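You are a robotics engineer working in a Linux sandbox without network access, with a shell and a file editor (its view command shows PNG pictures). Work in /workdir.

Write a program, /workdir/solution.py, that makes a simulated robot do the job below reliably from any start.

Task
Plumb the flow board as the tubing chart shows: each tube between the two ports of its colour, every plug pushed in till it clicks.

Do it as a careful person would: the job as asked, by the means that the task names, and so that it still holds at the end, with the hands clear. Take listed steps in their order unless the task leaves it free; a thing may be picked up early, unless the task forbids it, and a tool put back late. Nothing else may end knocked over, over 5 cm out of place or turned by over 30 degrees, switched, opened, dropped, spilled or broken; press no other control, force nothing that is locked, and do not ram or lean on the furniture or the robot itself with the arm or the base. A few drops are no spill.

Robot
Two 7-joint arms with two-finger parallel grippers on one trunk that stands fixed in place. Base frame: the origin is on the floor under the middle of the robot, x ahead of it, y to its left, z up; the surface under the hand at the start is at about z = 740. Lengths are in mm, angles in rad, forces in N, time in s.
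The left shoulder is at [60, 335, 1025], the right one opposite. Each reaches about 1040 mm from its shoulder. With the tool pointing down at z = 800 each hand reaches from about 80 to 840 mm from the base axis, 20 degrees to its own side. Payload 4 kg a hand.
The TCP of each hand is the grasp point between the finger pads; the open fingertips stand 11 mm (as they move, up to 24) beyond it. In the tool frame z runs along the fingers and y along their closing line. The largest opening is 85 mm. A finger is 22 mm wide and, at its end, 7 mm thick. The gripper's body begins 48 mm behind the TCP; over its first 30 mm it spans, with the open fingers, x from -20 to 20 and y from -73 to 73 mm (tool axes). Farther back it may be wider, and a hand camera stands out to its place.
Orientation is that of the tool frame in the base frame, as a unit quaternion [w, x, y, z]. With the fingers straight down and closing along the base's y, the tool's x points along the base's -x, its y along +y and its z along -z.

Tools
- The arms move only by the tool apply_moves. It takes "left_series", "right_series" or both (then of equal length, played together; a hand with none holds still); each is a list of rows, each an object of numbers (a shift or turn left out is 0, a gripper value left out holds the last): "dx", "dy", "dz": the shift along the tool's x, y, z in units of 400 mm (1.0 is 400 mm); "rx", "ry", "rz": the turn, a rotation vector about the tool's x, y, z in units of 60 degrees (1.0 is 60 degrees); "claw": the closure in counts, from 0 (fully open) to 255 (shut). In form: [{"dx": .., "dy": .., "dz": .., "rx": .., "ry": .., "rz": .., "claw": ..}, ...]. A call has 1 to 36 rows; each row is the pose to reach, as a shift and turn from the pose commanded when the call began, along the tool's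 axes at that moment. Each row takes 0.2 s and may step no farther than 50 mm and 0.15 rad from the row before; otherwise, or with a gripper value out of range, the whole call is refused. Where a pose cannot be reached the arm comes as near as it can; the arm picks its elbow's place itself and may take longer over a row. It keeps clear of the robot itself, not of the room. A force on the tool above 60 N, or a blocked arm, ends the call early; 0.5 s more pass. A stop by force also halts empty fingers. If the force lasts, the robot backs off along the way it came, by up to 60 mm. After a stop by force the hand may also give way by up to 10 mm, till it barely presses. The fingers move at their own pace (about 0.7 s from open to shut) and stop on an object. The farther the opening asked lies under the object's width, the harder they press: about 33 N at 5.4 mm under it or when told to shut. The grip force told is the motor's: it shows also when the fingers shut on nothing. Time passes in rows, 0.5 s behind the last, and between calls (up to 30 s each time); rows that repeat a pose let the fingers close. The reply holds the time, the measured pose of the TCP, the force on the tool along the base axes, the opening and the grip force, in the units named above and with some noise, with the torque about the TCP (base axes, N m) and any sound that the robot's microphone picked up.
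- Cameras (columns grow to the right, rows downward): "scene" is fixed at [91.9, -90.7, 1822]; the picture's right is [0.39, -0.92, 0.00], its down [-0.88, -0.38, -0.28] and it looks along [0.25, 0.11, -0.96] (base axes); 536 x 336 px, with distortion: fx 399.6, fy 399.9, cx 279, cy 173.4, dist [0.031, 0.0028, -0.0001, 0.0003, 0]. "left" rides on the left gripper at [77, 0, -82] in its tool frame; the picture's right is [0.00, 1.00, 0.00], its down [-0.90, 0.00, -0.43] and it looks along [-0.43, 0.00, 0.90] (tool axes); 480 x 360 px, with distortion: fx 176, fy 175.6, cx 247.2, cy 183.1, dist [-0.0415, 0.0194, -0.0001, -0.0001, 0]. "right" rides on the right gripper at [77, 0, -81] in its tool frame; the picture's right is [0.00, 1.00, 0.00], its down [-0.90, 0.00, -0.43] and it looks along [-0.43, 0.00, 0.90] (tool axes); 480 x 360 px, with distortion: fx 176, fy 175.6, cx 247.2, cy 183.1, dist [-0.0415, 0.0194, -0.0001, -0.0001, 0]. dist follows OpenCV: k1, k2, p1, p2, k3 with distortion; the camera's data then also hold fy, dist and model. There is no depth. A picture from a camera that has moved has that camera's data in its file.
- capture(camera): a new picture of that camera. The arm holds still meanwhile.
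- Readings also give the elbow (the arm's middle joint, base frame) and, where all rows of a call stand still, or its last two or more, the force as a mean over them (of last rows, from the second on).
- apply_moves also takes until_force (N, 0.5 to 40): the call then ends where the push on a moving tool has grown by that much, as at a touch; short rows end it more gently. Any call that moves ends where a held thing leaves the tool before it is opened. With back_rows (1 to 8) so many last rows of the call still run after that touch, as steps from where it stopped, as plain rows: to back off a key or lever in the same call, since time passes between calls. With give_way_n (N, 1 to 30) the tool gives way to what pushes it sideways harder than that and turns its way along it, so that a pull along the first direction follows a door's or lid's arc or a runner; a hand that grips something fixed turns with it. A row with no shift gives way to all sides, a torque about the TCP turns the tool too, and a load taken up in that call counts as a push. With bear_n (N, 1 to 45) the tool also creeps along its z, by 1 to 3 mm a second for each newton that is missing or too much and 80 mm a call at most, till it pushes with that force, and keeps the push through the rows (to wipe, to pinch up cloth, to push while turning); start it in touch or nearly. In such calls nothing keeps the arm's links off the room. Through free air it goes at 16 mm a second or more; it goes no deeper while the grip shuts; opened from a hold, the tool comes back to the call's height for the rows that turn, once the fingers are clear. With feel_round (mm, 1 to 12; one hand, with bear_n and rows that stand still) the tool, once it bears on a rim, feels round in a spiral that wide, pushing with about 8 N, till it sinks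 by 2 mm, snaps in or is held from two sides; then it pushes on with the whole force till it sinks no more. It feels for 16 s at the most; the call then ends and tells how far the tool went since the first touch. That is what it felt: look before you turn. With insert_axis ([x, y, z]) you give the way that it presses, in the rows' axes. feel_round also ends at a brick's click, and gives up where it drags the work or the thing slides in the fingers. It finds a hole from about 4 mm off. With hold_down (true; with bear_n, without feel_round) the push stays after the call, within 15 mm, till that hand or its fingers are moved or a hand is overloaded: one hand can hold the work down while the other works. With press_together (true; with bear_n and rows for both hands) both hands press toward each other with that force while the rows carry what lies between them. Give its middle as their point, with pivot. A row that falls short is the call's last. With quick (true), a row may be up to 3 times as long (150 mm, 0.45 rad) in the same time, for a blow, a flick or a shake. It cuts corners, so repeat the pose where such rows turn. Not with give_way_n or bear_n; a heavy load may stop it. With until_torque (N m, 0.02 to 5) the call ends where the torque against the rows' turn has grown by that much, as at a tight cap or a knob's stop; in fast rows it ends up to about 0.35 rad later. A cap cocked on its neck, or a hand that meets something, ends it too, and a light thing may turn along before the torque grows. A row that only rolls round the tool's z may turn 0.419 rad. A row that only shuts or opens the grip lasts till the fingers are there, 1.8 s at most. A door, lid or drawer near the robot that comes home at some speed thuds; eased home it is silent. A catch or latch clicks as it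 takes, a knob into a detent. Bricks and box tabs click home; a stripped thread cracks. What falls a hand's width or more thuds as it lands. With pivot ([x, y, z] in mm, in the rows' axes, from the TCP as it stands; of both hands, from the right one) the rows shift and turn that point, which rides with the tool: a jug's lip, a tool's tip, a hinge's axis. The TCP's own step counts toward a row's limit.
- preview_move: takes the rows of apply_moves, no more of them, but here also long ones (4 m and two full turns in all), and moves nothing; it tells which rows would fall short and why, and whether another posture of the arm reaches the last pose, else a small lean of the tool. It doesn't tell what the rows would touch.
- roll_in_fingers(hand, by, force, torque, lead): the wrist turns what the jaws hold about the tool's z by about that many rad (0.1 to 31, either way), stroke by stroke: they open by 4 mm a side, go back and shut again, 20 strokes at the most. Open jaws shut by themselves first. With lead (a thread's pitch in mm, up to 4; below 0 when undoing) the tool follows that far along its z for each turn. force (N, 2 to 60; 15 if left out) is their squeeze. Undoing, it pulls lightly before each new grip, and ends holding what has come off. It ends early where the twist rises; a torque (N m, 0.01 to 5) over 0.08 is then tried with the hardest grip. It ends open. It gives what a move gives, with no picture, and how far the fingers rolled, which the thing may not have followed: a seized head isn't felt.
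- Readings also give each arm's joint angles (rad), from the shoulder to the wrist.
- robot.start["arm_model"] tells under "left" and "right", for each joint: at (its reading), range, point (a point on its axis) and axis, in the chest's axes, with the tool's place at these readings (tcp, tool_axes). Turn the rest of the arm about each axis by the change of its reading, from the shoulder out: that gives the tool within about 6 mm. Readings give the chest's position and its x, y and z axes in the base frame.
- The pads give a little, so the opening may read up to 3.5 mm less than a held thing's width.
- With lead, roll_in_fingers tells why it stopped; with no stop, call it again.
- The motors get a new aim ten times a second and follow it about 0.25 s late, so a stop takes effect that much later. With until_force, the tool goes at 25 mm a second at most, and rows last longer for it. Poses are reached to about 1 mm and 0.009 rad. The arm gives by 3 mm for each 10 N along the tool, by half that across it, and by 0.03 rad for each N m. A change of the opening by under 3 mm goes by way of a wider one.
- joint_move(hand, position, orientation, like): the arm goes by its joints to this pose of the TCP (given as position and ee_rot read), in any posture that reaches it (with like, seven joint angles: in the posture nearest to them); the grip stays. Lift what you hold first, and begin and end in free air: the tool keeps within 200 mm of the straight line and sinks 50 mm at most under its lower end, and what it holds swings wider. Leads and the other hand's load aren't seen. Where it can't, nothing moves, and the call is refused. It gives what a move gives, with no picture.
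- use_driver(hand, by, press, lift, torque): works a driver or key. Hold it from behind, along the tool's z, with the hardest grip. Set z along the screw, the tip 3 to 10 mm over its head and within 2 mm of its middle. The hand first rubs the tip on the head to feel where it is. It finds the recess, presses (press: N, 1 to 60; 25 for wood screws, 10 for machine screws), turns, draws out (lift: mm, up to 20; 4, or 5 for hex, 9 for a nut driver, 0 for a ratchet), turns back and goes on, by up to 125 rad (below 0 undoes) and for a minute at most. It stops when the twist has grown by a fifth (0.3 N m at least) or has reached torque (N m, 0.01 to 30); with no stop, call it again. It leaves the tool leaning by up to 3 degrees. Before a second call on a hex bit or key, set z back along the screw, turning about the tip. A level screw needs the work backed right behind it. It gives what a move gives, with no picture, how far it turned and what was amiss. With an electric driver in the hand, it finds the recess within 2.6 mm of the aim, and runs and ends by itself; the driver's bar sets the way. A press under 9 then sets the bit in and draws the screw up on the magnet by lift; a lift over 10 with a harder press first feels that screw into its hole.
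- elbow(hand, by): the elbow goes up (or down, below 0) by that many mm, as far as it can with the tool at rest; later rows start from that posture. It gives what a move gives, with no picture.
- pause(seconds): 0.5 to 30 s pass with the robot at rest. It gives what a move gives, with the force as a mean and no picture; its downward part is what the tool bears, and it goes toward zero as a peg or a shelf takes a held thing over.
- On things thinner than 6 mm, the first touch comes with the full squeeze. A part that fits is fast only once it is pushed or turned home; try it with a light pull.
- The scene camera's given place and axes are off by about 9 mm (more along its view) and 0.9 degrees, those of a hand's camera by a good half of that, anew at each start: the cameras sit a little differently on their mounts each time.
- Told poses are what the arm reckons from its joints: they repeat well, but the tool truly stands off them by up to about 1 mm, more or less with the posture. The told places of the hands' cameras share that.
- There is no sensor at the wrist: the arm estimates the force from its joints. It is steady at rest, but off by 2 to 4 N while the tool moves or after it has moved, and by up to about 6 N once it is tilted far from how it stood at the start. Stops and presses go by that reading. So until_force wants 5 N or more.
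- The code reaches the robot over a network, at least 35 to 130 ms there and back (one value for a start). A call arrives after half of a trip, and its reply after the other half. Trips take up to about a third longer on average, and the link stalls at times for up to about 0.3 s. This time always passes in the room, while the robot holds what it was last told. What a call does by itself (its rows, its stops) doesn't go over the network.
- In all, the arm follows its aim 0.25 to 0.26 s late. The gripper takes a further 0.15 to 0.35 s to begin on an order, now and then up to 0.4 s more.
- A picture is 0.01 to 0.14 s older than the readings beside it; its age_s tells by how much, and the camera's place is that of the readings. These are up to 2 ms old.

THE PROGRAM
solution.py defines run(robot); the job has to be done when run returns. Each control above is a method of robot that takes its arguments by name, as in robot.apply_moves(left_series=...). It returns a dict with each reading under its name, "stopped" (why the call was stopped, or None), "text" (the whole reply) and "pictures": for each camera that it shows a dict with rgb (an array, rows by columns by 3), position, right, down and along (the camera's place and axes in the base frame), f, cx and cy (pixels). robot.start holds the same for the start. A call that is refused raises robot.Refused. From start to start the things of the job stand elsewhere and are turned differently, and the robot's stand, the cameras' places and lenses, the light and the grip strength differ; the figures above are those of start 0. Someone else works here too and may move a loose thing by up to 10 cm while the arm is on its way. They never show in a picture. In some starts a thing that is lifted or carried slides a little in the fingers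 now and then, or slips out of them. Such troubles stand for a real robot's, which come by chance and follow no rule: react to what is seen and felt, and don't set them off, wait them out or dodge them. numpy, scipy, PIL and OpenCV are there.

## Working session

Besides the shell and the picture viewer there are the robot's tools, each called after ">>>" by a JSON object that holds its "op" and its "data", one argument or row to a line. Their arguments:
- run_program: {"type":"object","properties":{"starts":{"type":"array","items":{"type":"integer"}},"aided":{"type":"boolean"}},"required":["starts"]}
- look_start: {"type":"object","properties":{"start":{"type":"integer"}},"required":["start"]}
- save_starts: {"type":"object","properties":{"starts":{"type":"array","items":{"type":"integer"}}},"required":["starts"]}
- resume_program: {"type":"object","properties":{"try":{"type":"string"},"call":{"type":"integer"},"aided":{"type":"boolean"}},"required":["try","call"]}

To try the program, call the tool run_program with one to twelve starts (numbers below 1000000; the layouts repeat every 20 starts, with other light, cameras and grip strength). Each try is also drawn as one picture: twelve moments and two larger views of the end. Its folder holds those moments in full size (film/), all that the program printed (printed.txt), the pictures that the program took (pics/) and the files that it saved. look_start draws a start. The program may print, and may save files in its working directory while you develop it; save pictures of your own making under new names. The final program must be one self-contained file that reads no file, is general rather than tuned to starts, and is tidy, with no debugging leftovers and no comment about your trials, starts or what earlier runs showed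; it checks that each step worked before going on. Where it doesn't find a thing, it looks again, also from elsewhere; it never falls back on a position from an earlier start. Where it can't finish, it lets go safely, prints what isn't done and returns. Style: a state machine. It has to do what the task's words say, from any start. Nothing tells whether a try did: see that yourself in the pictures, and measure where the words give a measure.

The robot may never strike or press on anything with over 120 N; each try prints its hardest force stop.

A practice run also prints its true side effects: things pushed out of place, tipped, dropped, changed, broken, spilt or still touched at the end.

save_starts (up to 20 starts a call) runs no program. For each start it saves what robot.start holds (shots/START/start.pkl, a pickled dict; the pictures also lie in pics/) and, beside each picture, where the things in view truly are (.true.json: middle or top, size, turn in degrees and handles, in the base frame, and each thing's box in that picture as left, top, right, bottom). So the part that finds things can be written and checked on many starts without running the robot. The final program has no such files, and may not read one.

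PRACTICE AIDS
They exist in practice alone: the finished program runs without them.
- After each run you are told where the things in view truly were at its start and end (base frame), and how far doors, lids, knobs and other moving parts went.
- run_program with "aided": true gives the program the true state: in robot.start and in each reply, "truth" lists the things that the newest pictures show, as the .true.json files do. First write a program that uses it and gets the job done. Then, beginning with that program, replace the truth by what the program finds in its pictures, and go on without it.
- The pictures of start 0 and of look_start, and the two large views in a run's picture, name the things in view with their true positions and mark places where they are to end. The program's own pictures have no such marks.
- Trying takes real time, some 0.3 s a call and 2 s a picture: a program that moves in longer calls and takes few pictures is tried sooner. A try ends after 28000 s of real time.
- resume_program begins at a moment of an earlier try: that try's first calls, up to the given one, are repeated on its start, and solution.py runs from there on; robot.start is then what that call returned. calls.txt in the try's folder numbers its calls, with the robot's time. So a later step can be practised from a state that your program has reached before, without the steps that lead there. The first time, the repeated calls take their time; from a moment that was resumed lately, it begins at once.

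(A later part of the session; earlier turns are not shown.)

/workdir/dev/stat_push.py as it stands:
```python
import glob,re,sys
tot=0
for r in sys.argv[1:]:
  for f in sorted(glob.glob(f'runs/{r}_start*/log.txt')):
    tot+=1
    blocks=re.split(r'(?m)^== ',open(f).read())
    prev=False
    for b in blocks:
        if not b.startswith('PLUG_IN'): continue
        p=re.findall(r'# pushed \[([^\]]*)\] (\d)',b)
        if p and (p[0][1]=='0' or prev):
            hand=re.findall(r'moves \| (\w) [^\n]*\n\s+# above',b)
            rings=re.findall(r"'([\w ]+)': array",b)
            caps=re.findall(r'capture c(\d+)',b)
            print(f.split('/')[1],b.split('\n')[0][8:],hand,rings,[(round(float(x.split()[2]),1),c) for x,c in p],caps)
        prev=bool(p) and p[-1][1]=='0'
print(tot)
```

>>> {"op": "run_program", "data": {
  "starts": [911,912,913,914,915,916,917,918,919,920,924,928]
}}

```text
start 911: the program ran to its end; ended at 585 s after 313 calls; force stops 0; side effects: none; picture: runs/099_start911/film.png
truly, at the start (base frame, mm): red tube middle [403.0, -228.0, 743.0]; red tube plug middle [307.0, -206.0, 747.0], turned 95.0 degrees; red tube plug middle [315.0, -272.0, 747.0], turned 95.0 degrees; yellow tube middle [512.0, -303.0, 743.0]; yellow tube plug middle [511.0, -145.0, 747.0], turned -3.0 degrees; yellow tube plug middle [506.0, -460.0, 747.0], turned -8.0 degrees; blue tube middle [432.0, -382.0, 743.0]; blue tube plug middle [336.0, -359.0, 747.0], turned 95.0 degrees; blue tube plug middle [345.0, -425.0, 747.0], turned 93.0 degrees; green tube middle [456.0, 338.0, 743.0]; green tube plug middle [373.0, 389.0, 747.0], turned 76.0 degrees; green tube plug middle [360.0, 324.0, 747.0], turned 76.0 degrees; black tube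 middle [379.0, 225.0, 743.0]; black tube plug middle [291.0, 266.0, 747.0], turned 83.0 degrees; black tube plug middle [285.0, 201.0, 747.0], turned 83.0 degrees; tubing chart middle [694.0, 8.0, 873.0], turned -93.0 degrees
truly, at the end (base frame, mm): red tube middle [359.0, 125.0, 880.0]; red tube plug middle [391.0, 136.0, 795.0], turned 97.0 degrees; red tube plug middle [330.0, 72.0, 795.0], turned -71.0 degrees; yellow tube middle [348.0, 53.0, 820.0]; yellow tube plug middle [376.0, 73.0, 795.0], turned 53.0 degrees; yellow tube plug middle [378.0, 27.0, 795.0], turned -48.0 degrees; blue tube middle [403.0, 44.0, 809.0]; blue tube plug middle [331.0, 26.0, 795.0], turned 94.0 degrees; blue tube plug middle [426.0, -22.0, 795.0], turned -70.0 degrees; green tube middle [385.0, -150.0, 873.0]; green tube plug middle [353.0, -90.0, 795.0], turned 70.0 degrees; green tube plug middle [429.0, -148.0, 795.0], turned -92.0 degrees; black tube middle [318.0, -114.0, 877.0]; black tube plug middle [298.0, -46.0, 795.0], turned 71.0 degrees; black tube plug middle [354.0, -135.0, 795.0], turned -94.0 degrees; flow board middle [365.0, -4.0, 762.0], turned -88.0 degrees
All tubes are plumbed as the chart shows.

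start 912: the program ran to its end; ended at 643 s after 345 calls; force stops 0; side effects: none; picture: runs/099_start912/film.png
truly, at the start (base frame, mm): red tube middle [535.0, -188.0, 743.0]; red tube plug middle [437.0, -179.0, 747.0], turned 103.0 degrees; red tube plug middle [454.0, -243.0, 747.0], turned 103.0 degrees; yellow tube middle [579.0, -250.0, 743.0]; yellow tube plug middle [627.0, -100.0, 747.0], turned -21.0 degrees; yellow tube plug middle [531.0, -401.0, 747.0], turned 156.0 degrees; blue tube middle [636.0, -306.0, 745.0]; blue tube plug middle [550.0, -267.0, 747.0], turned 84.0 degrees; blue tube plug middle [541.0, -321.0, 748.0], turned 169.0 degrees; green tube middle [640.0, 383.0, 743.0]; green tube plug middle [572.0, 453.0, 747.0], turned 62.0 degrees; green tube plug middle [543.0, 394.0, 747.0], turned 62.0 degrees; black tube middle [520.0, 263.0, 743.0]; black tube plug middle [448.0, 330.0, 747.0], turned 64.0 degrees; black tube plug middle [422.0, 269.0, 747.0], turned 65.0 degrees; flow board middle [479.0, 36.0, 762.0], turned -87.0 degrees
truly, at the end (base frame, mm): red tube middle [476.0, 159.0, 881.0]; red tube plug middle [502.0, 177.0, 795.0], turned 90.0 degrees; red tube plug middle [443.0, 111.0, 796.0], turned -70.0 degrees; yellow tube middle [467.0, 83.0, 825.0]; yellow tube plug middle [488.0, 113.0, 795.0], turned 75.0 degrees; yellow tube plug middle [491.0, 67.0, 796.0], turned -70.0 degrees; blue tube middle [465.0, 24.0, 801.0]; blue tube plug middle [541.0, 19.0, 796.0], turned -159.0 degrees; blue tube plug middle [445.0, 65.0, 795.0], turned 61.0 degrees; green tube middle [472.0, -122.0, 838.0]; green tube plug middle [546.0, -106.0, 795.0], turned -53.0 degrees; green tube plug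 middle [469.0, -50.0, 795.0], turned 72.0 degrees; black tube middle [411.0, -92.0, 848.0]; black tube plug middle [413.0, -7.0, 795.0], turned 69.0 degrees; black tube plug middle [471.0, -95.0, 795.0], turned -93.0 degrees; flow board middle [479.0, 36.0, 762.0], turned -87.0 degrees
All tubes are plumbed as the chart shows.

start 913: the program ran to its end; ended at 615 s after 328 calls; force stops 0; side effects: none; picture: runs/099_start913/film.png
truly, at the start (base frame, mm): red tube middle [456.0, -226.0, 743.0]; red tube plug middle [359.0, -213.0, 747.0], turned 100.0 degrees; red tube plug middle [373.0, -277.0, 747.0], turned 100.0 degrees; yellow tube middle [531.0, -251.0, 743.0]; yellow tube plug middle [516.0, -94.0, 747.0], turned 2.0 degrees; yellow tube plug middle [545.0, -409.0, 747.0], turned -178.0 degrees; blue tube middle [387.0, -399.0, 743.0]; blue tube plug middle [294.0, -369.0, 747.0], turned 90.0 degrees; blue tube plug middle [296.0, -435.0, 747.0], turned 90.0 degrees; green tube middle [389.0, 347.0, 742.0]; green tube plug middle [302.0, 389.0, 747.0], turned 80.0 degrees; green tube plug middle [292.0, 324.0, 747.0], turned 80.0 degrees; black tube middle [517.0, 313.0, 743.0]; black tube plug middle [420.0, 302.0, 747.0], turned 114.0 degrees; black tube plug middle [449.0, 243.0, 747.0], turned 114.0 degrees; flow board middle [381.0, -6.0, 762.0], turned -93.0 degrees
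truly, at the end (base frame, mm): red tube middle [385.0, 122.0, 880.0]; red tube plug middle [418.0, 132.0, 795.0], turned 93.0 degrees; red tube plug middle [352.0, 73.0, 796.0], turned -68.0 degrees; yellow tube middle [373.0, 31.0, 837.0]; yellow tube plug middle [398.0, 70.0, 795.0], turned 75.0 degrees; yellow tube plug middle [396.0, 24.0, 796.0], turned -69.0 degrees; blue tube middle [422.0, 38.0, 809.0]; blue tube plug middle [350.0, 26.0, 795.0], turned 92.0 degrees; blue tube plug middle [440.0, -29.0, 796.0], turned -70.0 degrees; green tube middle [359.0, -163.0, 836.0]; green tube plug middle [434.0, -154.0, 795.0], turned -47.0 degrees; green tube plug middle [362.0, -91.0, 795.0], turned 70.0 degrees; black tube middle [288.0, -119.0, 828.0]; black tube plug middle [360.0, -136.0, 795.0], turned -53.0 degrees; black tube plug middle [311.0, -43.0, 795.0], turned 70.0 degrees; flow board middle [381.0, -6.0, 762.0], turned -93.0 degrees
All tubes are plumbed as the chart shows.

start 914: the program ran to its end; ended at 635 s after 325 calls; force stops 0; side effects: none; picture: runs/099_start914/film.png
truly, at the start (base frame, mm): red tube middle [329.0, -315.0, 742.0]; red tube plug middle [243.0, -271.0, 747.0], turned 83.0 degrees; red tube plug middle [235.0, -336.0, 747.0], turned 83.0 degrees; yellow tube middle [497.0, -268.0, 743.0]; yellow tube plug middle [491.0, -110.0, 747.0], turned -3.0 degrees; yellow tube plug middle [504.0, -426.0, 747.0], turned -89.0 degrees; blue tube middle [491.0, -329.0, 744.0]; blue tube plug middle [397.0, -304.0, 747.0], turned -92.0 degrees; blue tube plug middle [402.0, -370.0, 747.0], turned -72.0 degrees; green tube middle [426.0, 362.0, 743.0]; green tube plug middle [328.0, 365.0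, 747.0], turned 106.0 degrees; green tube plug middle [348.0, 302.0, 747.0], turned 106.0 degrees; black tube middle [400.0, 224.0, 743.0]; black tube plug middle [306.0, 249.0, 747.0], turned 93.0 degrees; black tube plug middle [311.0, 183.0, 747.0], turned 93.0 degrees; tubing chart middle [646.0, -66.0, 873.0], turned -92.0 degrees
truly, at the end (base frame, mm): red tube middle [370.0, 63.0, 879.0]; red tube plug middle [394.0, 77.0, 795.0], turned 86.0 degrees; red tube plug middle [329.0, 15.0, 796.0], turned -71.0 degrees; yellow tube middle [365.0, -21.0, 852.0]; yellow tube plug middle [375.0, 14.0, 795.0], turned -57.0 degrees; yellow tube plug middle [374.0, -32.0, 795.0], turned 86.0 degrees; blue tube middle [398.0, -23.0, 804.0]; blue tube plug middle [328.0, -31.0, 795.0], turned 81.0 degrees; blue tube plug middle [420.0, -84.0, 795.0], turned -70.0 degrees; green tube middle [370.0, -212.0, 870.0]; green tube plug middle [343.0, -147.0, 796.0], turned 71.0 degrees; green tube plug middle [417.0, -209.0, 795.0], turned -96.0 degrees; black tube middle [309.0, -168.0, 878.0]; black tube plug middle [291.0, -101.0, 795.0], turned 71.0 degrees; black tube plug middle [342.0, -192.0, 795.0], turned -94.0 degrees; flow board middle [360.0, -62.0, 762.0], turned -91.0 degrees
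All tubes are plumbed as the chart shows.

start 915: the program ran to its end; ended at 623 s after 327 calls; force stops 0; side effects: none; picture: runs/099_start915/film.png
truly, at the start (base frame, mm): red tube middle [397.0, -241.0, 743.0]; red tube plug middle [317.0, -185.0, 747.0], turned 73.0 degrees; red tube plug middle [300.0, -248.0, 747.0], turned 73.0 degrees; yellow tube middle [477.0, -224.0, 743.0]; yellow tube plug middle [469.0, -67.0, 747.0], turned 0.0 degrees; yellow tube plug middle [486.0, -382.0, 747.0], turned 180.0 degrees; blue tube middle [339.0, -398.0, 743.0]; blue tube plug middle [271.0, -328.0, 747.0], turned 62.0 degrees; blue tube plug middle [242.0, -387.0, 747.0], turned 62.0 degrees; green tube middle [421.0, 352.0, 743.0]; green tube plug middle [361.0, 429.0, 747.0], turned 56.0 degrees; green tube plug middle [326.0, 373.0, 747.0], turned 56.0 degrees; black tube middle [342.0, 295.0, 743.0]; black tube plug middle [253.0, 335.0, 747.0], turned 83.0 degrees; black tube plug middle [247.0, 270.0, 747.0], turned 83.0 degrees; flow board middle [321.0, 52.0, 762.0], turned -93.0 degrees
truly, at the end (base frame, mm): red tube middle [325.0, 180.0, 879.0]; red tube plug middle [359.0, 190.0, 795.0], turned 93.0 degrees; red tube plug middle [292.0, 131.0, 795.0], turned -70.0 degrees; yellow tube middle [317.0, 92.0, 832.0]; yellow tube plug middle [338.0, 128.0, 795.0], turned 73.0 degrees; yellow tube plug middle [337.0, 82.0, 796.0], turned -70.0 degrees; blue tube middle [300.0, 16.0, 832.0]; blue tube plug middle [380.0, 28.0, 795.0], turned -70.0 degrees; blue tube plug middle [290.0, 84.0, 795.0], turned 48.0 degrees; green tube middle [326.0, -98.0, 871.0]; green tube plug middle [301.0, -33.0, 795.0],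 turned 71.0 degrees; green tube plug middle [373.0, -97.0, 795.0], turned -99.0 degrees; black tube middle [264.0, -54.0, 877.0]; black tube plug middle [251.0, 15.0, 795.0], turned 71.0 degrees; black tube plug middle [299.0, -77.0, 795.0], turned -101.0 degrees; flow board middle [321.0, 52.0, 762.0], turned -93.0 degrees
All tubes are plumbed as the chart shows.

start 916: the program ran to its end; ended at 692 s after 367 calls; force stops 0; side effects: none; picture: runs/099_start916/film.png
truly, at the start (base frame, mm): red tube middle [517.0, -343.0, 743.0]; red tube plug middle [420.0, -350.0, 747.0], turned 111.0 degrees; red tube plug middle [446.0, -410.0, 747.0], turned 111.0 degrees; yellow tube middle [620.0, -378.0, 743.0]; yellow tube plug middle [593.0, -223.0, 747.0], turned 7.0 degrees; yellow tube plug middle [648.0, -534.0, 747.0], turned -173.0 degrees; blue tube middle [481.0, -487.0, 743.0]; blue tube plug middle [383.0, -482.0, 747.0], turned 105.0 degrees; blue tube plug middle [402.0, -546.0, 747.0], turned 105.0 degrees; green tube middle [508.0, 294.0, 743.0]; green tube plug middle [411.0, 284.0, 747.0], turned 113.0 degrees; green tube plug middle [439.0, 224.0, 747.0], turned 113.0 degrees; black tube middle [444.0, 95.0, 743.0]; black tube plug middle [387.0, 174.0, 747.0], turned 52.0 degrees; black tube plug middle [350.0, 120.0, 747.0], turned 57.0 degrees; flow board middle [455.0, -110.0, 763.0], turned -93.0 degrees
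truly, at the end (base frame, mm): red tube middle [491.0, -12.0, 805.0]; red tube plug middle [491.0, 28.0, 795.0], turned 87.0 degrees; red tube plug middle [425.0, -32.0, 795.0], turned -9.0 degrees; yellow tube middle [449.0, -56.0, 824.0]; yellow tube plug middle [471.0, -34.0, 796.0], turned 84.0 degrees; yellow tube plug middle [470.0, -80.0, 796.0], turned -71.0 degrees; blue tube middle [495.0, -67.0, 808.0]; blue tube plug middle [423.0, -78.0, 795.0], turned 91.0 degrees; blue tube plug middle [514.0, -133.0, 796.0], turned -71.0 degrees; green tube middle [468.0, -255.0, 875.0]; green tube plug middle [436.0, -194.0, 795.0], turned 73.0 degrees; green tube plug middle [509.0, -258.0, 795.0], turned -90.0 degrees; black tube middle [369.0, -226.0, 853.0]; black tube plug middle [434.0, -240.0, 795.0], turned -40.0 degrees; black tube plug middle [385.0, -147.0, 796.0], turned 69.0 degrees; flow board middle [455.0, -110.0, 762.0], turned -92.0 degrees
pick_up (black): the plug slipped from the left hand
All tubes are plumbed as the chart shows.

start 917: the program ran to its end; ended at 896 s after 468 calls; force stops 0; side effects: none; picture: runs/099_start917/film.png
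truly, at the start (base frame, mm): red tube middle [496.0, -171.0, 744.0]; red tube plug middle [398.0, -163.0, 747.0], turned 105.0 degrees; red tube plug middle [415.0, -227.0, 747.0], turned 105.0 degrees; yellow tube middle [517.0, -213.0, 743.0]; yellow tube plug middle [521.0, -55.0, 747.0], turned 81.0 degrees; yellow tube plug middle [513.0, -371.0, 747.0], turned 176.0 degrees; blue tube middle [398.0, -337.0, 743.0]; blue tube plug middle [301.0, -329.0, 747.0], turned 103.0 degrees; blue tube plug middle [318.0, -392.0, 747.0], turned 103.0 degrees; green tube middle [472.0, 435.0, 743.0]; green tube plug middle [375.0, 450.0, 747.0], turned 99.0 degrees; green tube plug middle [388.0, 385.0, 747.0], turned 99.0 degrees; black tube middle [529.0, 323.0, 743.0]; black tube plug middle [433.0, 343.0, 747.0], turned 96.0 degrees; black tube plug middle [442.0, 278.0, 747.0], turned 96.0 degrees; tubing chart middle [709.0, -76.0, 873.0], turned -79.0 degrees
truly, at the end (base frame, mm): red tube middle [344.0, 188.0, 817.0]; red tube plug middle [415.0, 191.0, 795.0], turned -116.0 degrees; red tube plug middle [354.0, 125.0, 795.0], turned 38.0 degrees; yellow tube middle [377.0, 102.0, 824.0]; yellow tube plug middle [400.0, 127.0, 795.0], turned 77.0 degrees; yellow tube plug middle [403.0, 81.0, 795.0], turned -70.0 degrees; blue tube middle [372.0, 18.0, 838.0]; blue tube plug middle [452.0, 32.0, 796.0], turned -68.0 degrees; blue tube plug middle [356.0, 79.0, 795.0], turned 46.0 degrees; green tube middle [412.0, -95.0, 873.0]; green tube plug middle [379.0, -36.0, 795.0], turned 72.0 degrees; green tube plug middle [457.0, -93.0, 795.0], turned -92.0 degrees; black tube middle [381.0, -17.0, 800.0]; black tube plug middle [325.0, 7.0, 795.0], turned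 58.0 degrees; black tube plug middle [381.0, -81.0, 795.0], turned -58.0 degrees; tubing chart middle [709.0, -76.0, 873.0], turned -79.0 degrees
plug_in (black): the plug didn't click in the port 'waste'
plug_in (black): the plug didn't click in the port 'waste'
plug_in (black): the plug slipped from the right hand
All tubes are plumbed as the chart shows.

start 918: the program ran to its end; ended at 640 s after 339 calls; force stops 0; side effects: none; picture: runs/099_start918/film.png
truly, at the start (base frame, mm): red tube middle [495.0, -244.0, 745.0]; red tube plug middle [399.0, -225.0, 747.0], turned 98.0 degrees; red tube plug middle [409.0, -290.0, 747.0], turned 100.0 degrees; yellow tube middle [523.0, -237.0, 743.0]; yellow tube plug middle [538.0, -80.0, 747.0], turned -8.0 degrees; yellow tube plug middle [507.0, -394.0, 747.0], turned -6.0 degrees; blue tube middle [454.0, -367.0, 742.0]; blue tube plug middle [362.0, -339.0, 747.0], turned 94.0 degrees; blue tube plug middle [369.0, -405.0, 747.0], turned 95.0 degrees; green tube middle [417.0, 403.0, 743.0]; green tube plug middle [323.0, 430.0, 747.0], turned 91.0 degrees; green tube plug middle [327.0, 364.0, 747.0], turned 91.0 degrees; black tube middle [484.0, 310.0, 743.0]; black tube plug middle [391.0, 280.0, 747.0], turned 125.0 degrees; black tube plug middle [431.0, 228.0, 747.0], turned 126.0 degrees; flow board middle [390.0, 3.0, 762.0], turned -92.0 degrees
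truly, at the end (base frame, mm): red tube middle [430.0, 102.0, 814.0]; red tube plug middle [424.0, 143.0, 795.0], turned 90.0 degrees; red tube plug middle [359.0, 81.0, 795.0], turned -23.0 degrees; yellow tube middle [382.0, 57.0, 825.0]; yellow tube plug middle [406.0, 80.0, 795.0], turned 71.0 degrees; yellow tube plug middle [404.0, 34.0, 795.0], turned -67.0 degrees; blue tube middle [432.0, 42.0, 808.0]; blue tube plug middle [358.0, 35.0, 795.0], turned 68.0 degrees; blue tube plug middle [450.0, -18.0, 796.0], turned -70.0 degrees; green tube middle [402.0, -143.0, 873.0]; green tube plug middle [373.0, -81.0, 795.0], turned 71.0 degrees; green tube plug middle [446.0, -143.0, 795.0], turned -94.0 degrees; black tube middle [350.0, -96.0, 879.0]; black tube plug middle [321.0, -35.0, 795.0], turned 71.0 degrees; black tube plug middle [372.0, -126.0, 795.0], turned -79.0 degrees; flow board middle [390.0, 3.0, 762.0], turned -92.0 degrees
All tubes are plumbed as the chart shows.

start 919: the program ran to its end; ended at 701 s after 348 calls; force stops 0; side effects: none; picture: runs/099_start919/film.png
truly, at the start (base frame, mm): red tube middle [458.0, -204.0, 743.0]; red tube plug middle [365.0, -174.0, 747.0], turned 90.0 degrees; red tube plug middle [367.0, -240.0, 747.0], turned 90.0 degrees; yellow tube middle [604.0, -213.0, 743.0]; yellow tube plug middle [585.0, -56.0, 747.0], turned 4.0 degrees; yellow tube plug middle [623.0, -370.0, 747.0], turned -177.0 degrees; blue tube middle [543.0, -341.0, 743.0]; blue tube plug middle [456.0, -296.0, 747.0], turned 80.0 degrees; blue tube plug middle [448.0, -361.0, 747.0], turned 80.0 degrees; green tube middle [562.0, 393.0, 743.0]; green tube plug middle [496.0, 465.0, 747.0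], turned 60.0 degrees; green tube plug middle [465.0, 407.0, 747.0], turned 60.0 degrees; black tube middle [450.0, 306.0, 743.0]; black tube plug middle [360.0, 344.0, 747.0], turned 85.0 degrees; black tube plug middle [357.0, 278.0, 747.0], turned 85.0 degrees; flow board middle [458.0, 51.0, 762.0], turned -89.0 degrees
truly, at the end (base frame, mm): red tube middle [455.0, 177.0, 880.0]; red tube plug middle [486.0, 191.0, 795.0], turned 93.0 degrees; red tube plug middle [424.0, 127.0, 795.0], turned -71.0 degrees; yellow tube middle [467.0, 53.0, 835.0]; yellow tube plug middle [470.0, 128.0, 796.0], turned 74.0 degrees; yellow tube plug middle [470.0, 81.0, 796.0], turned -71.0 degrees; blue tube middle [494.0, 93.0, 806.0]; blue tube plug middle [424.0, 81.0, 795.0], turned 84.0 degrees; blue tube plug middle [518.0, 31.0, 795.0], turned -70.0 degrees; green tube middle [450.0, -105.0, 854.0]; green tube plug middle [519.0, -94.0, 795.0], turned -48.0 degrees; green tube plug middle [443.0, -35.0, 796.0], turned 70.0 degrees; black tube middle [391.0, -70.0, 863.0]; black tube plug middle [390.0, 10.0, 795.0], turned 72.0 degrees; black tube plug middle [444.0, -80.0, 795.0], turned -93.0 degrees; tubing chart middle [748.0, -77.0, 873.0], turned -101.0 degrees
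All tubes are plumbed as the chart shows.

start 920: the program ran to its end; ended at 620 s after 331 calls; force stops 0; side effects: none; picture: runs/099_start920/film.png
truly, at the start (base frame, mm): red tube middle [447.0, -254.0, 743.0]; red tube plug middle [358.0, -200.0, 747.0], turned 69.0 degrees; red tube plug middle [364.0, -245.0, 747.0], turned 137.0 degrees; yellow tube middle [515.0, -215.0, 743.0]; yellow tube plug middle [484.0, -60.0, 747.0], turned 8.0 degrees; yellow tube plug middle [546.0, -370.0, 747.0], turned -172.0 degrees; blue tube middle [442.0, -314.0, 743.0]; blue tube plug middle [344.0, -321.0, 747.0], turned 111.0 degrees; blue tube plug middle [369.0, -378.0, 747.0], turned 109.0 degrees; green tube middle [370.0, 415.0, 743.0]; green tube plug middle [282.0, 458.0, 747.0], turned 82.0 degrees; green tube plug middle [275.0, 392.0, 747.0], turned 82.0 degrees; black tube middle [392.0, 268.0, 743.0]; black tube plug middle [318.0, 332.0, 747.0], turned 66.0 degrees; black tube plug middle [294.0, 271.0, 747.0], turned 67.0 degrees; flow board middle [330.0, 41.0, 762.0], turned -90.0 degrees
truly, at the end (base frame, mm): red tube middle [287.0, 183.0, 821.0]; red tube plug middle [298.0, 118.0, 795.0], turned -69.0 degrees; red tube plug middle [361.0, 180.0, 795.0], turned 55.0 degrees; yellow tube middle [323.0, 84.0, 815.0]; yellow tube plug middle [344.0, 118.0, 795.0], turned 79.0 degrees; yellow tube plug middle [344.0, 71.0, 796.0], turned -68.0 degrees; blue tube middle [370.0, 86.0, 807.0]; blue tube plug middle [297.0, 72.0, 795.0], turned 94.0 degrees; blue tube plug middle [390.0, 20.0, 795.0], turned -71.0 degrees; green tube middle [343.0, -107.0, 872.0]; green tube plug middle [315.0, -44.0, 795.0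], turned 71.0 degrees; green tube plug middle [390.0, -105.0, 795.0], turned -95.0 degrees; black tube middle [279.0, -67.0, 877.0]; black tube plug middle [262.0, 1.0, 795.0], turned 72.0 degrees; black tube plug middle [315.0, -89.0, 795.0], turned -98.0 degrees; flow board middle [330.0, 41.0, 762.0], turned -90.0 degrees
All tubes are plumbed as the chart shows.

start 924: the program ran to its end; ended at 778 s after 387 calls; force stops 0; side effects: none; picture: runs/099_start924/film.png
truly, at the start (base frame, mm): red tube middle [494.0, -227.0, 744.0]; red tube plug middle [396.0, -233.0, 747.0], turned 110.0 degrees; red tube plug middle [423.0, -293.0, 747.0], turned -172.0 degrees; yellow tube middle [542.0, -231.0, 743.0]; yellow tube plug middle [554.0, -74.0, 747.0], turned -4.0 degrees; yellow tube plug middle [525.0, -388.0, 747.0], turned 168.0 degrees; blue tube middle [393.0, -307.0, 743.0]; blue tube plug middle [296.0, -318.0, 747.0], turned 114.0 degrees; blue tube plug middle [325.0, -378.0, 747.0], turned 114.0 degrees; green tube middle [447.0, 356.0, 743.0]; green tube plug middle [365.0, 408.0, 747.0], turned 76.0 degrees; green tube plug middle [350.0, 344.0, 747.0], turned 76.0 degrees; black tube middle [477.0, 209.0, 743.0]; black tube plug middle [399.0, 269.0, 747.0], turned 70.0 degrees; black tube plug middle [379.0, 206.0, 747.0], turned 75.0 degrees; flow board middle [388.0, -8.0, 762.0], turned -84.0 degrees
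truly, at the end (base frame, mm): red tube middle [415.0, 77.0, 820.0]; red tube plug middle [403.0, 134.0, 795.0], turned 82.0 degrees; red tube plug middle [347.0, 65.0, 795.0], turned -67.0 degrees; yellow tube middle [362.0, 36.0, 812.0]; yellow tube plug middle [393.0, 70.0, 795.0], turned 75.0 degrees; yellow tube plug middle [397.0, 24.0, 795.0], turned -67.0 degrees; blue tube middle [422.0, 38.0, 803.0]; blue tube plug middle [352.0, 19.0, 795.0], turned 92.0 degrees; blue tube plug middle [449.0, -22.0, 795.0], turned -70.0 degrees; green tube middle [412.0, -159.0, 867.0]; green tube plug middle [381.0, -94.0, 796.0], turned 72.0 degrees; green tube plug middle [462.0, -146.0, 795.0], turned -95.0 degrees; black tube middle [387.0, -77.0, 802.0]; black tube plug middle [324.0, -55.0, 795.0], turned 51.0 degrees; black tube plug middle [386.0, -139.0, 795.0], turned -97.0 degrees; flow board middle [388.0, -8.0, 762.0], turned -84.0 degrees
plug_in (red): the plug didn't click in the port 'injector 1'
plug_in (red): the plug didn't click in the port 'injector 1'
All tubes are plumbed as the chart shows.

start 928: the program ran to its end; ended at 652 s after 347 calls; force stops 0; side effects: none; picture: runs/099_start928/film.png
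truly, at the start (base frame, mm): red tube middle [422.0, -266.0, 743.0]; red tube plug middle [336.0, -219.0, 747.0], turned 79.0 degrees; red tube plug middle [327.0, -284.0, 747.0], turned 78.0 degrees; yellow tube middle [490.0, -226.0, 744.0]; yellow tube plug middle [459.0, -71.0, 747.0], turned 9.0 degrees; yellow tube plug middle [522.0, -381.0, 747.0], turned -86.0 degrees; blue tube middle [502.0, -326.0, 743.0]; blue tube plug middle [413.0, -340.0, 747.0], turned 119.0 degrees; blue tube plug middle [423.0, -388.0, 747.0], turned 109.0 degrees; green tube middle [384.0, 368.0, 743.0]; green tube plug middle [314.0, 437.0, 747.0], turned 63.0 degrees; green tube plug middle [287.0, 377.0, 747.0], turned 63.0 degrees; black tube middle [343.0, 268.0, 743.0]; black tube plug middle [248.0, 291.0, 747.0], turned 94.0 degrees; black tube plug middle [255.0, 226.0, 747.0], turned 94.0 degrees; tubing chart middle [651.0, -28.0, 873.0], turned -80.0 degrees
truly, at the end (base frame, mm): red tube middle [333.0, 135.0, 880.0]; red tube plug middle [364.0, 146.0, 795.0], turned 94.0 degrees; red tube plug middle [300.0, 85.0, 796.0], turned -70.0 degrees; yellow tube middle [331.0, 14.0, 833.0]; yellow tube plug middle [346.0, 84.0, 795.0], turned 63.0 degrees; yellow tube plug middle [346.0, 37.0, 795.0], turned -65.0 degrees; blue tube middle [366.0, 43.0, 805.0]; blue tube plug middle [300.0, 38.0, 795.0], turned 83.0 degrees; blue tube plug middle [392.0, -14.0, 795.0], turned -16.0 degrees; green tube middle [320.0, -149.0, 853.0]; green tube plug middle [390.0, -139.0, 795.0], turned -49.0 degrees; green tube plug middle [316.0, -78.0, 795.0], turned 71.0 degrees; black tube middle [262.0, -113.0, 861.0]; black tube plug middle [263.0, -32.0, 795.0], turned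 69.0 degrees; black tube plug middle [315.0, -123.0, 795.0], turned -98.0 degrees; tubing chart middle [651.0, -28.0, 873.0], turned -80.0 degrees
All tubes are plumbed as the chart shows.
```

```bash
cd /workdir && cat dev/ends.py && python dev/ends.py 099 && cp v/a.png v/ends099.png && python dev/pinch.py 099 pump a && cp v/a.png v/pump099.png && python dev/pinch.py 099 injector_2 a && cp v/a.png v/inj099.png; cat dev/pinch.py
```

```text
exec(open('dev/tv.py').read())
import os
def pv(f):
    j=json.load(open(f[:-4]+'.json')); p={k:(np.array(v) if isinstance(v,list) else v) for k,v in j.items()}; p['rgb']=cv2.imread(f)[...,::-1].copy(); p.setdefault('f',p.get('fx')); return View(p)
ims=[]
for r in sorted(glob.glob(f'runs/{sys.argv[1]}_*')):
    L=sorted(glob.glob(r+'/pics/*_left.png')); R=sorted(glob.glob(r+'/pics/*_right.png'))
    vs=[pv(L[-1]),pv(R[-1])]
    b,q=find_pattern(vs[:1],False,lattice(np.arange(280,541,20),np.arange(-160,121,20),np.arange(-105,-74,10)))
    c=pv(L[8]); x,y,_=b.origin
    ch,q2=find_pattern([c],True,lattice(x+np.arange(110,360,20),y+np.arange(-300,301,20),np.arange(-126,-53,12)))
    uv=lattice(np.arange(115,-115,-1.3),np.arange(-190,190,1.3))[:,::-1].reshape(177,-1,2)
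    a=c.sample(c.rgb,ch.to_base(on_chart(uv))); e=vs[0].sample(vs[0].rgb,b.to_base(np.dstack([uv,50+0*uv[...,0]])))
    im=np.vstack([np.clip(z*190/np.percentile(z,80),0,255) for z in(a,e)]).astype(np.uint8)[...,::-1].copy()
    cv2.putText(im,r[9:],(4,170),0,0.5,(0,0,255)); ims.append(im)
sheet('a',ims,5)
exec(open('dev/tv.py').read())
import os
def pv(f):
    j=json.load(open(f[:-4]+'.json')); p={k:(np.array(v) if isinstance(v,list) else v) for k,v in j.items()}; p['rgb']=cv2.imread(f)[...,::-1].copy(); p.setdefault('f',p.get('fx')); return View(p)
ims=[]
which=sys.argv[2]
for r in sorted(glob.glob(f'runs/{sys.argv[1]}_*')):
    L=sorted(glob.glob(r+'/pics/*_left.png'))
    b,q=find_pattern([pv(L[-1])],False,lattice(np.arange(280,541,20),np.arange(-160,121,20),np.arange(-105,-74,10)))
    want=port_place(b,which.replace('_',' '))+np.array([42,116,78])
    c=[f for f in L[10:] if np.linalg.norm(np.array(json.load(open(f[:-4]+'.json'))['position'])-want)<22]
    if not c: print(r,'none'); continue
    v=pv(c[-1] if which=='pump' else c[0])
    c=v.project(b.to_base([-72,0,55])); sc=3.6 if which=='pump' else 2.6; S=360
    M=np.array([[sc,0,S/2-c[0]*sc],[0,sc,S/2-c[1]*sc]])
    im=cv2.warpAffine(np.clip(v.rgb*170/np.percentile(v.rgb,80),0,255).astype(np.uint8)[...,::-1].copy(),M,(S,S),flags=cv2.INTER_CUBIC)[::-1,::-1].copy()
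    cv2.putText(im,r[5:],(4,S-8),0,0.45,(0,0,255)); ims.append(im)
sheet(sys.argv[3],ims,4)
```

View /workdir/v/ends099.png

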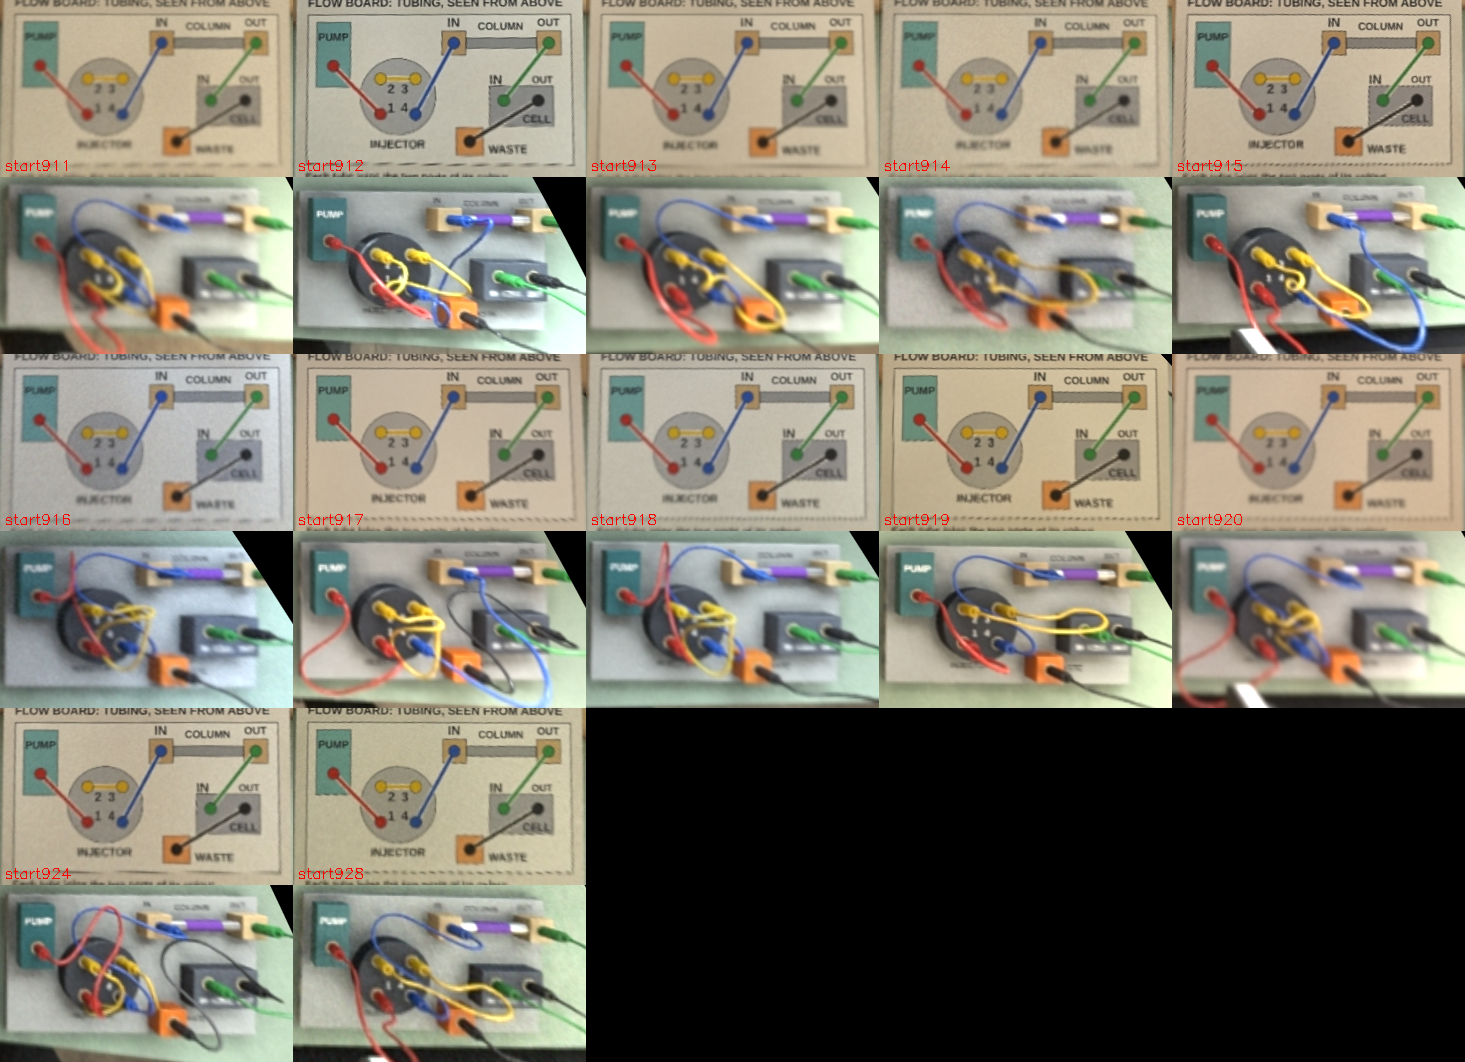

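View /workdir/v/pump099.png

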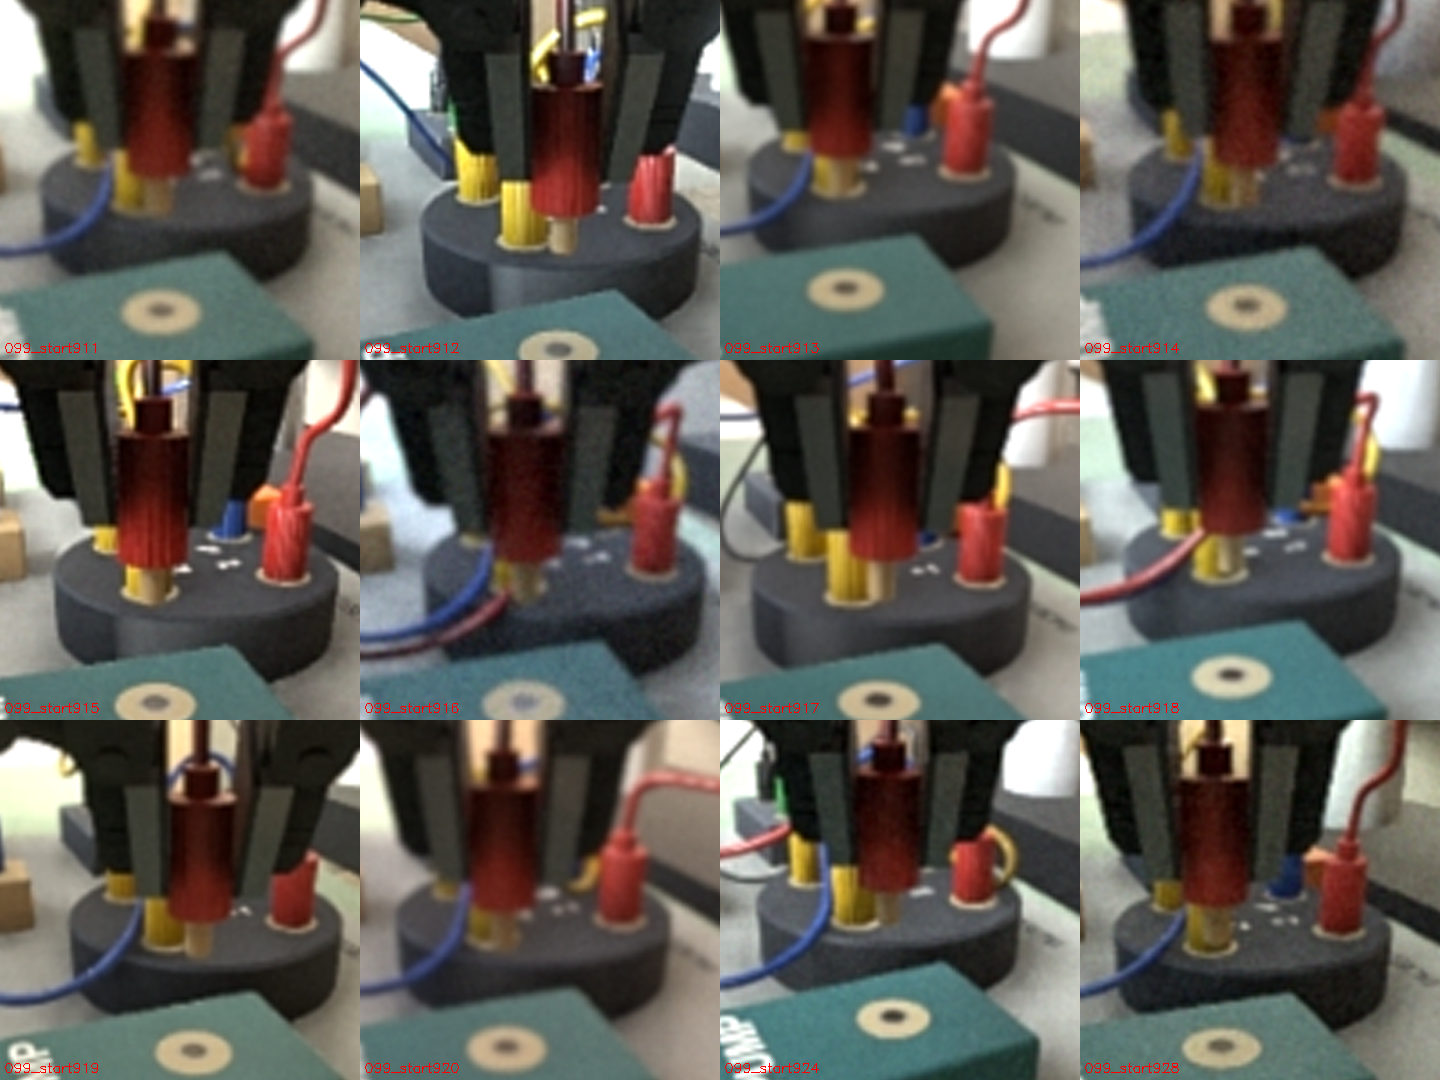

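```bash
cd /workdir && for r in runs/099_*; do echo -n "$r snaps: "; grep -o -i "snap" $r/calls.txt | wc -l; done; head -5 runs/099_start911/calls.txt | cut -c1-300; ls runs/099_start911; python dev/stat_push.py 099 | tail -20
```

```text
runs/099_start911 snaps: 0
runs/099_start912 snaps: 0
runs/099_start913 snaps: 0
runs/099_start914 snaps: 0
runs/099_start915 snaps: 0
runs/099_start916 snaps: 0
runs/099_start917 snaps: 0
runs/099_start918 snaps: 0
runs/099_start919 snaps: 0
runs/099_start920 snaps: 0
runs/099_start924 snaps: 0
runs/099_start928 snaps: 0
1 0.1 s capture
2 0.1 s capture
3 0.2 s capture
4 2.7 s apply_moves
5 10.9 s joint_move
calls.txt
film
film.png
pics
printed.txt
solution.py
0
```

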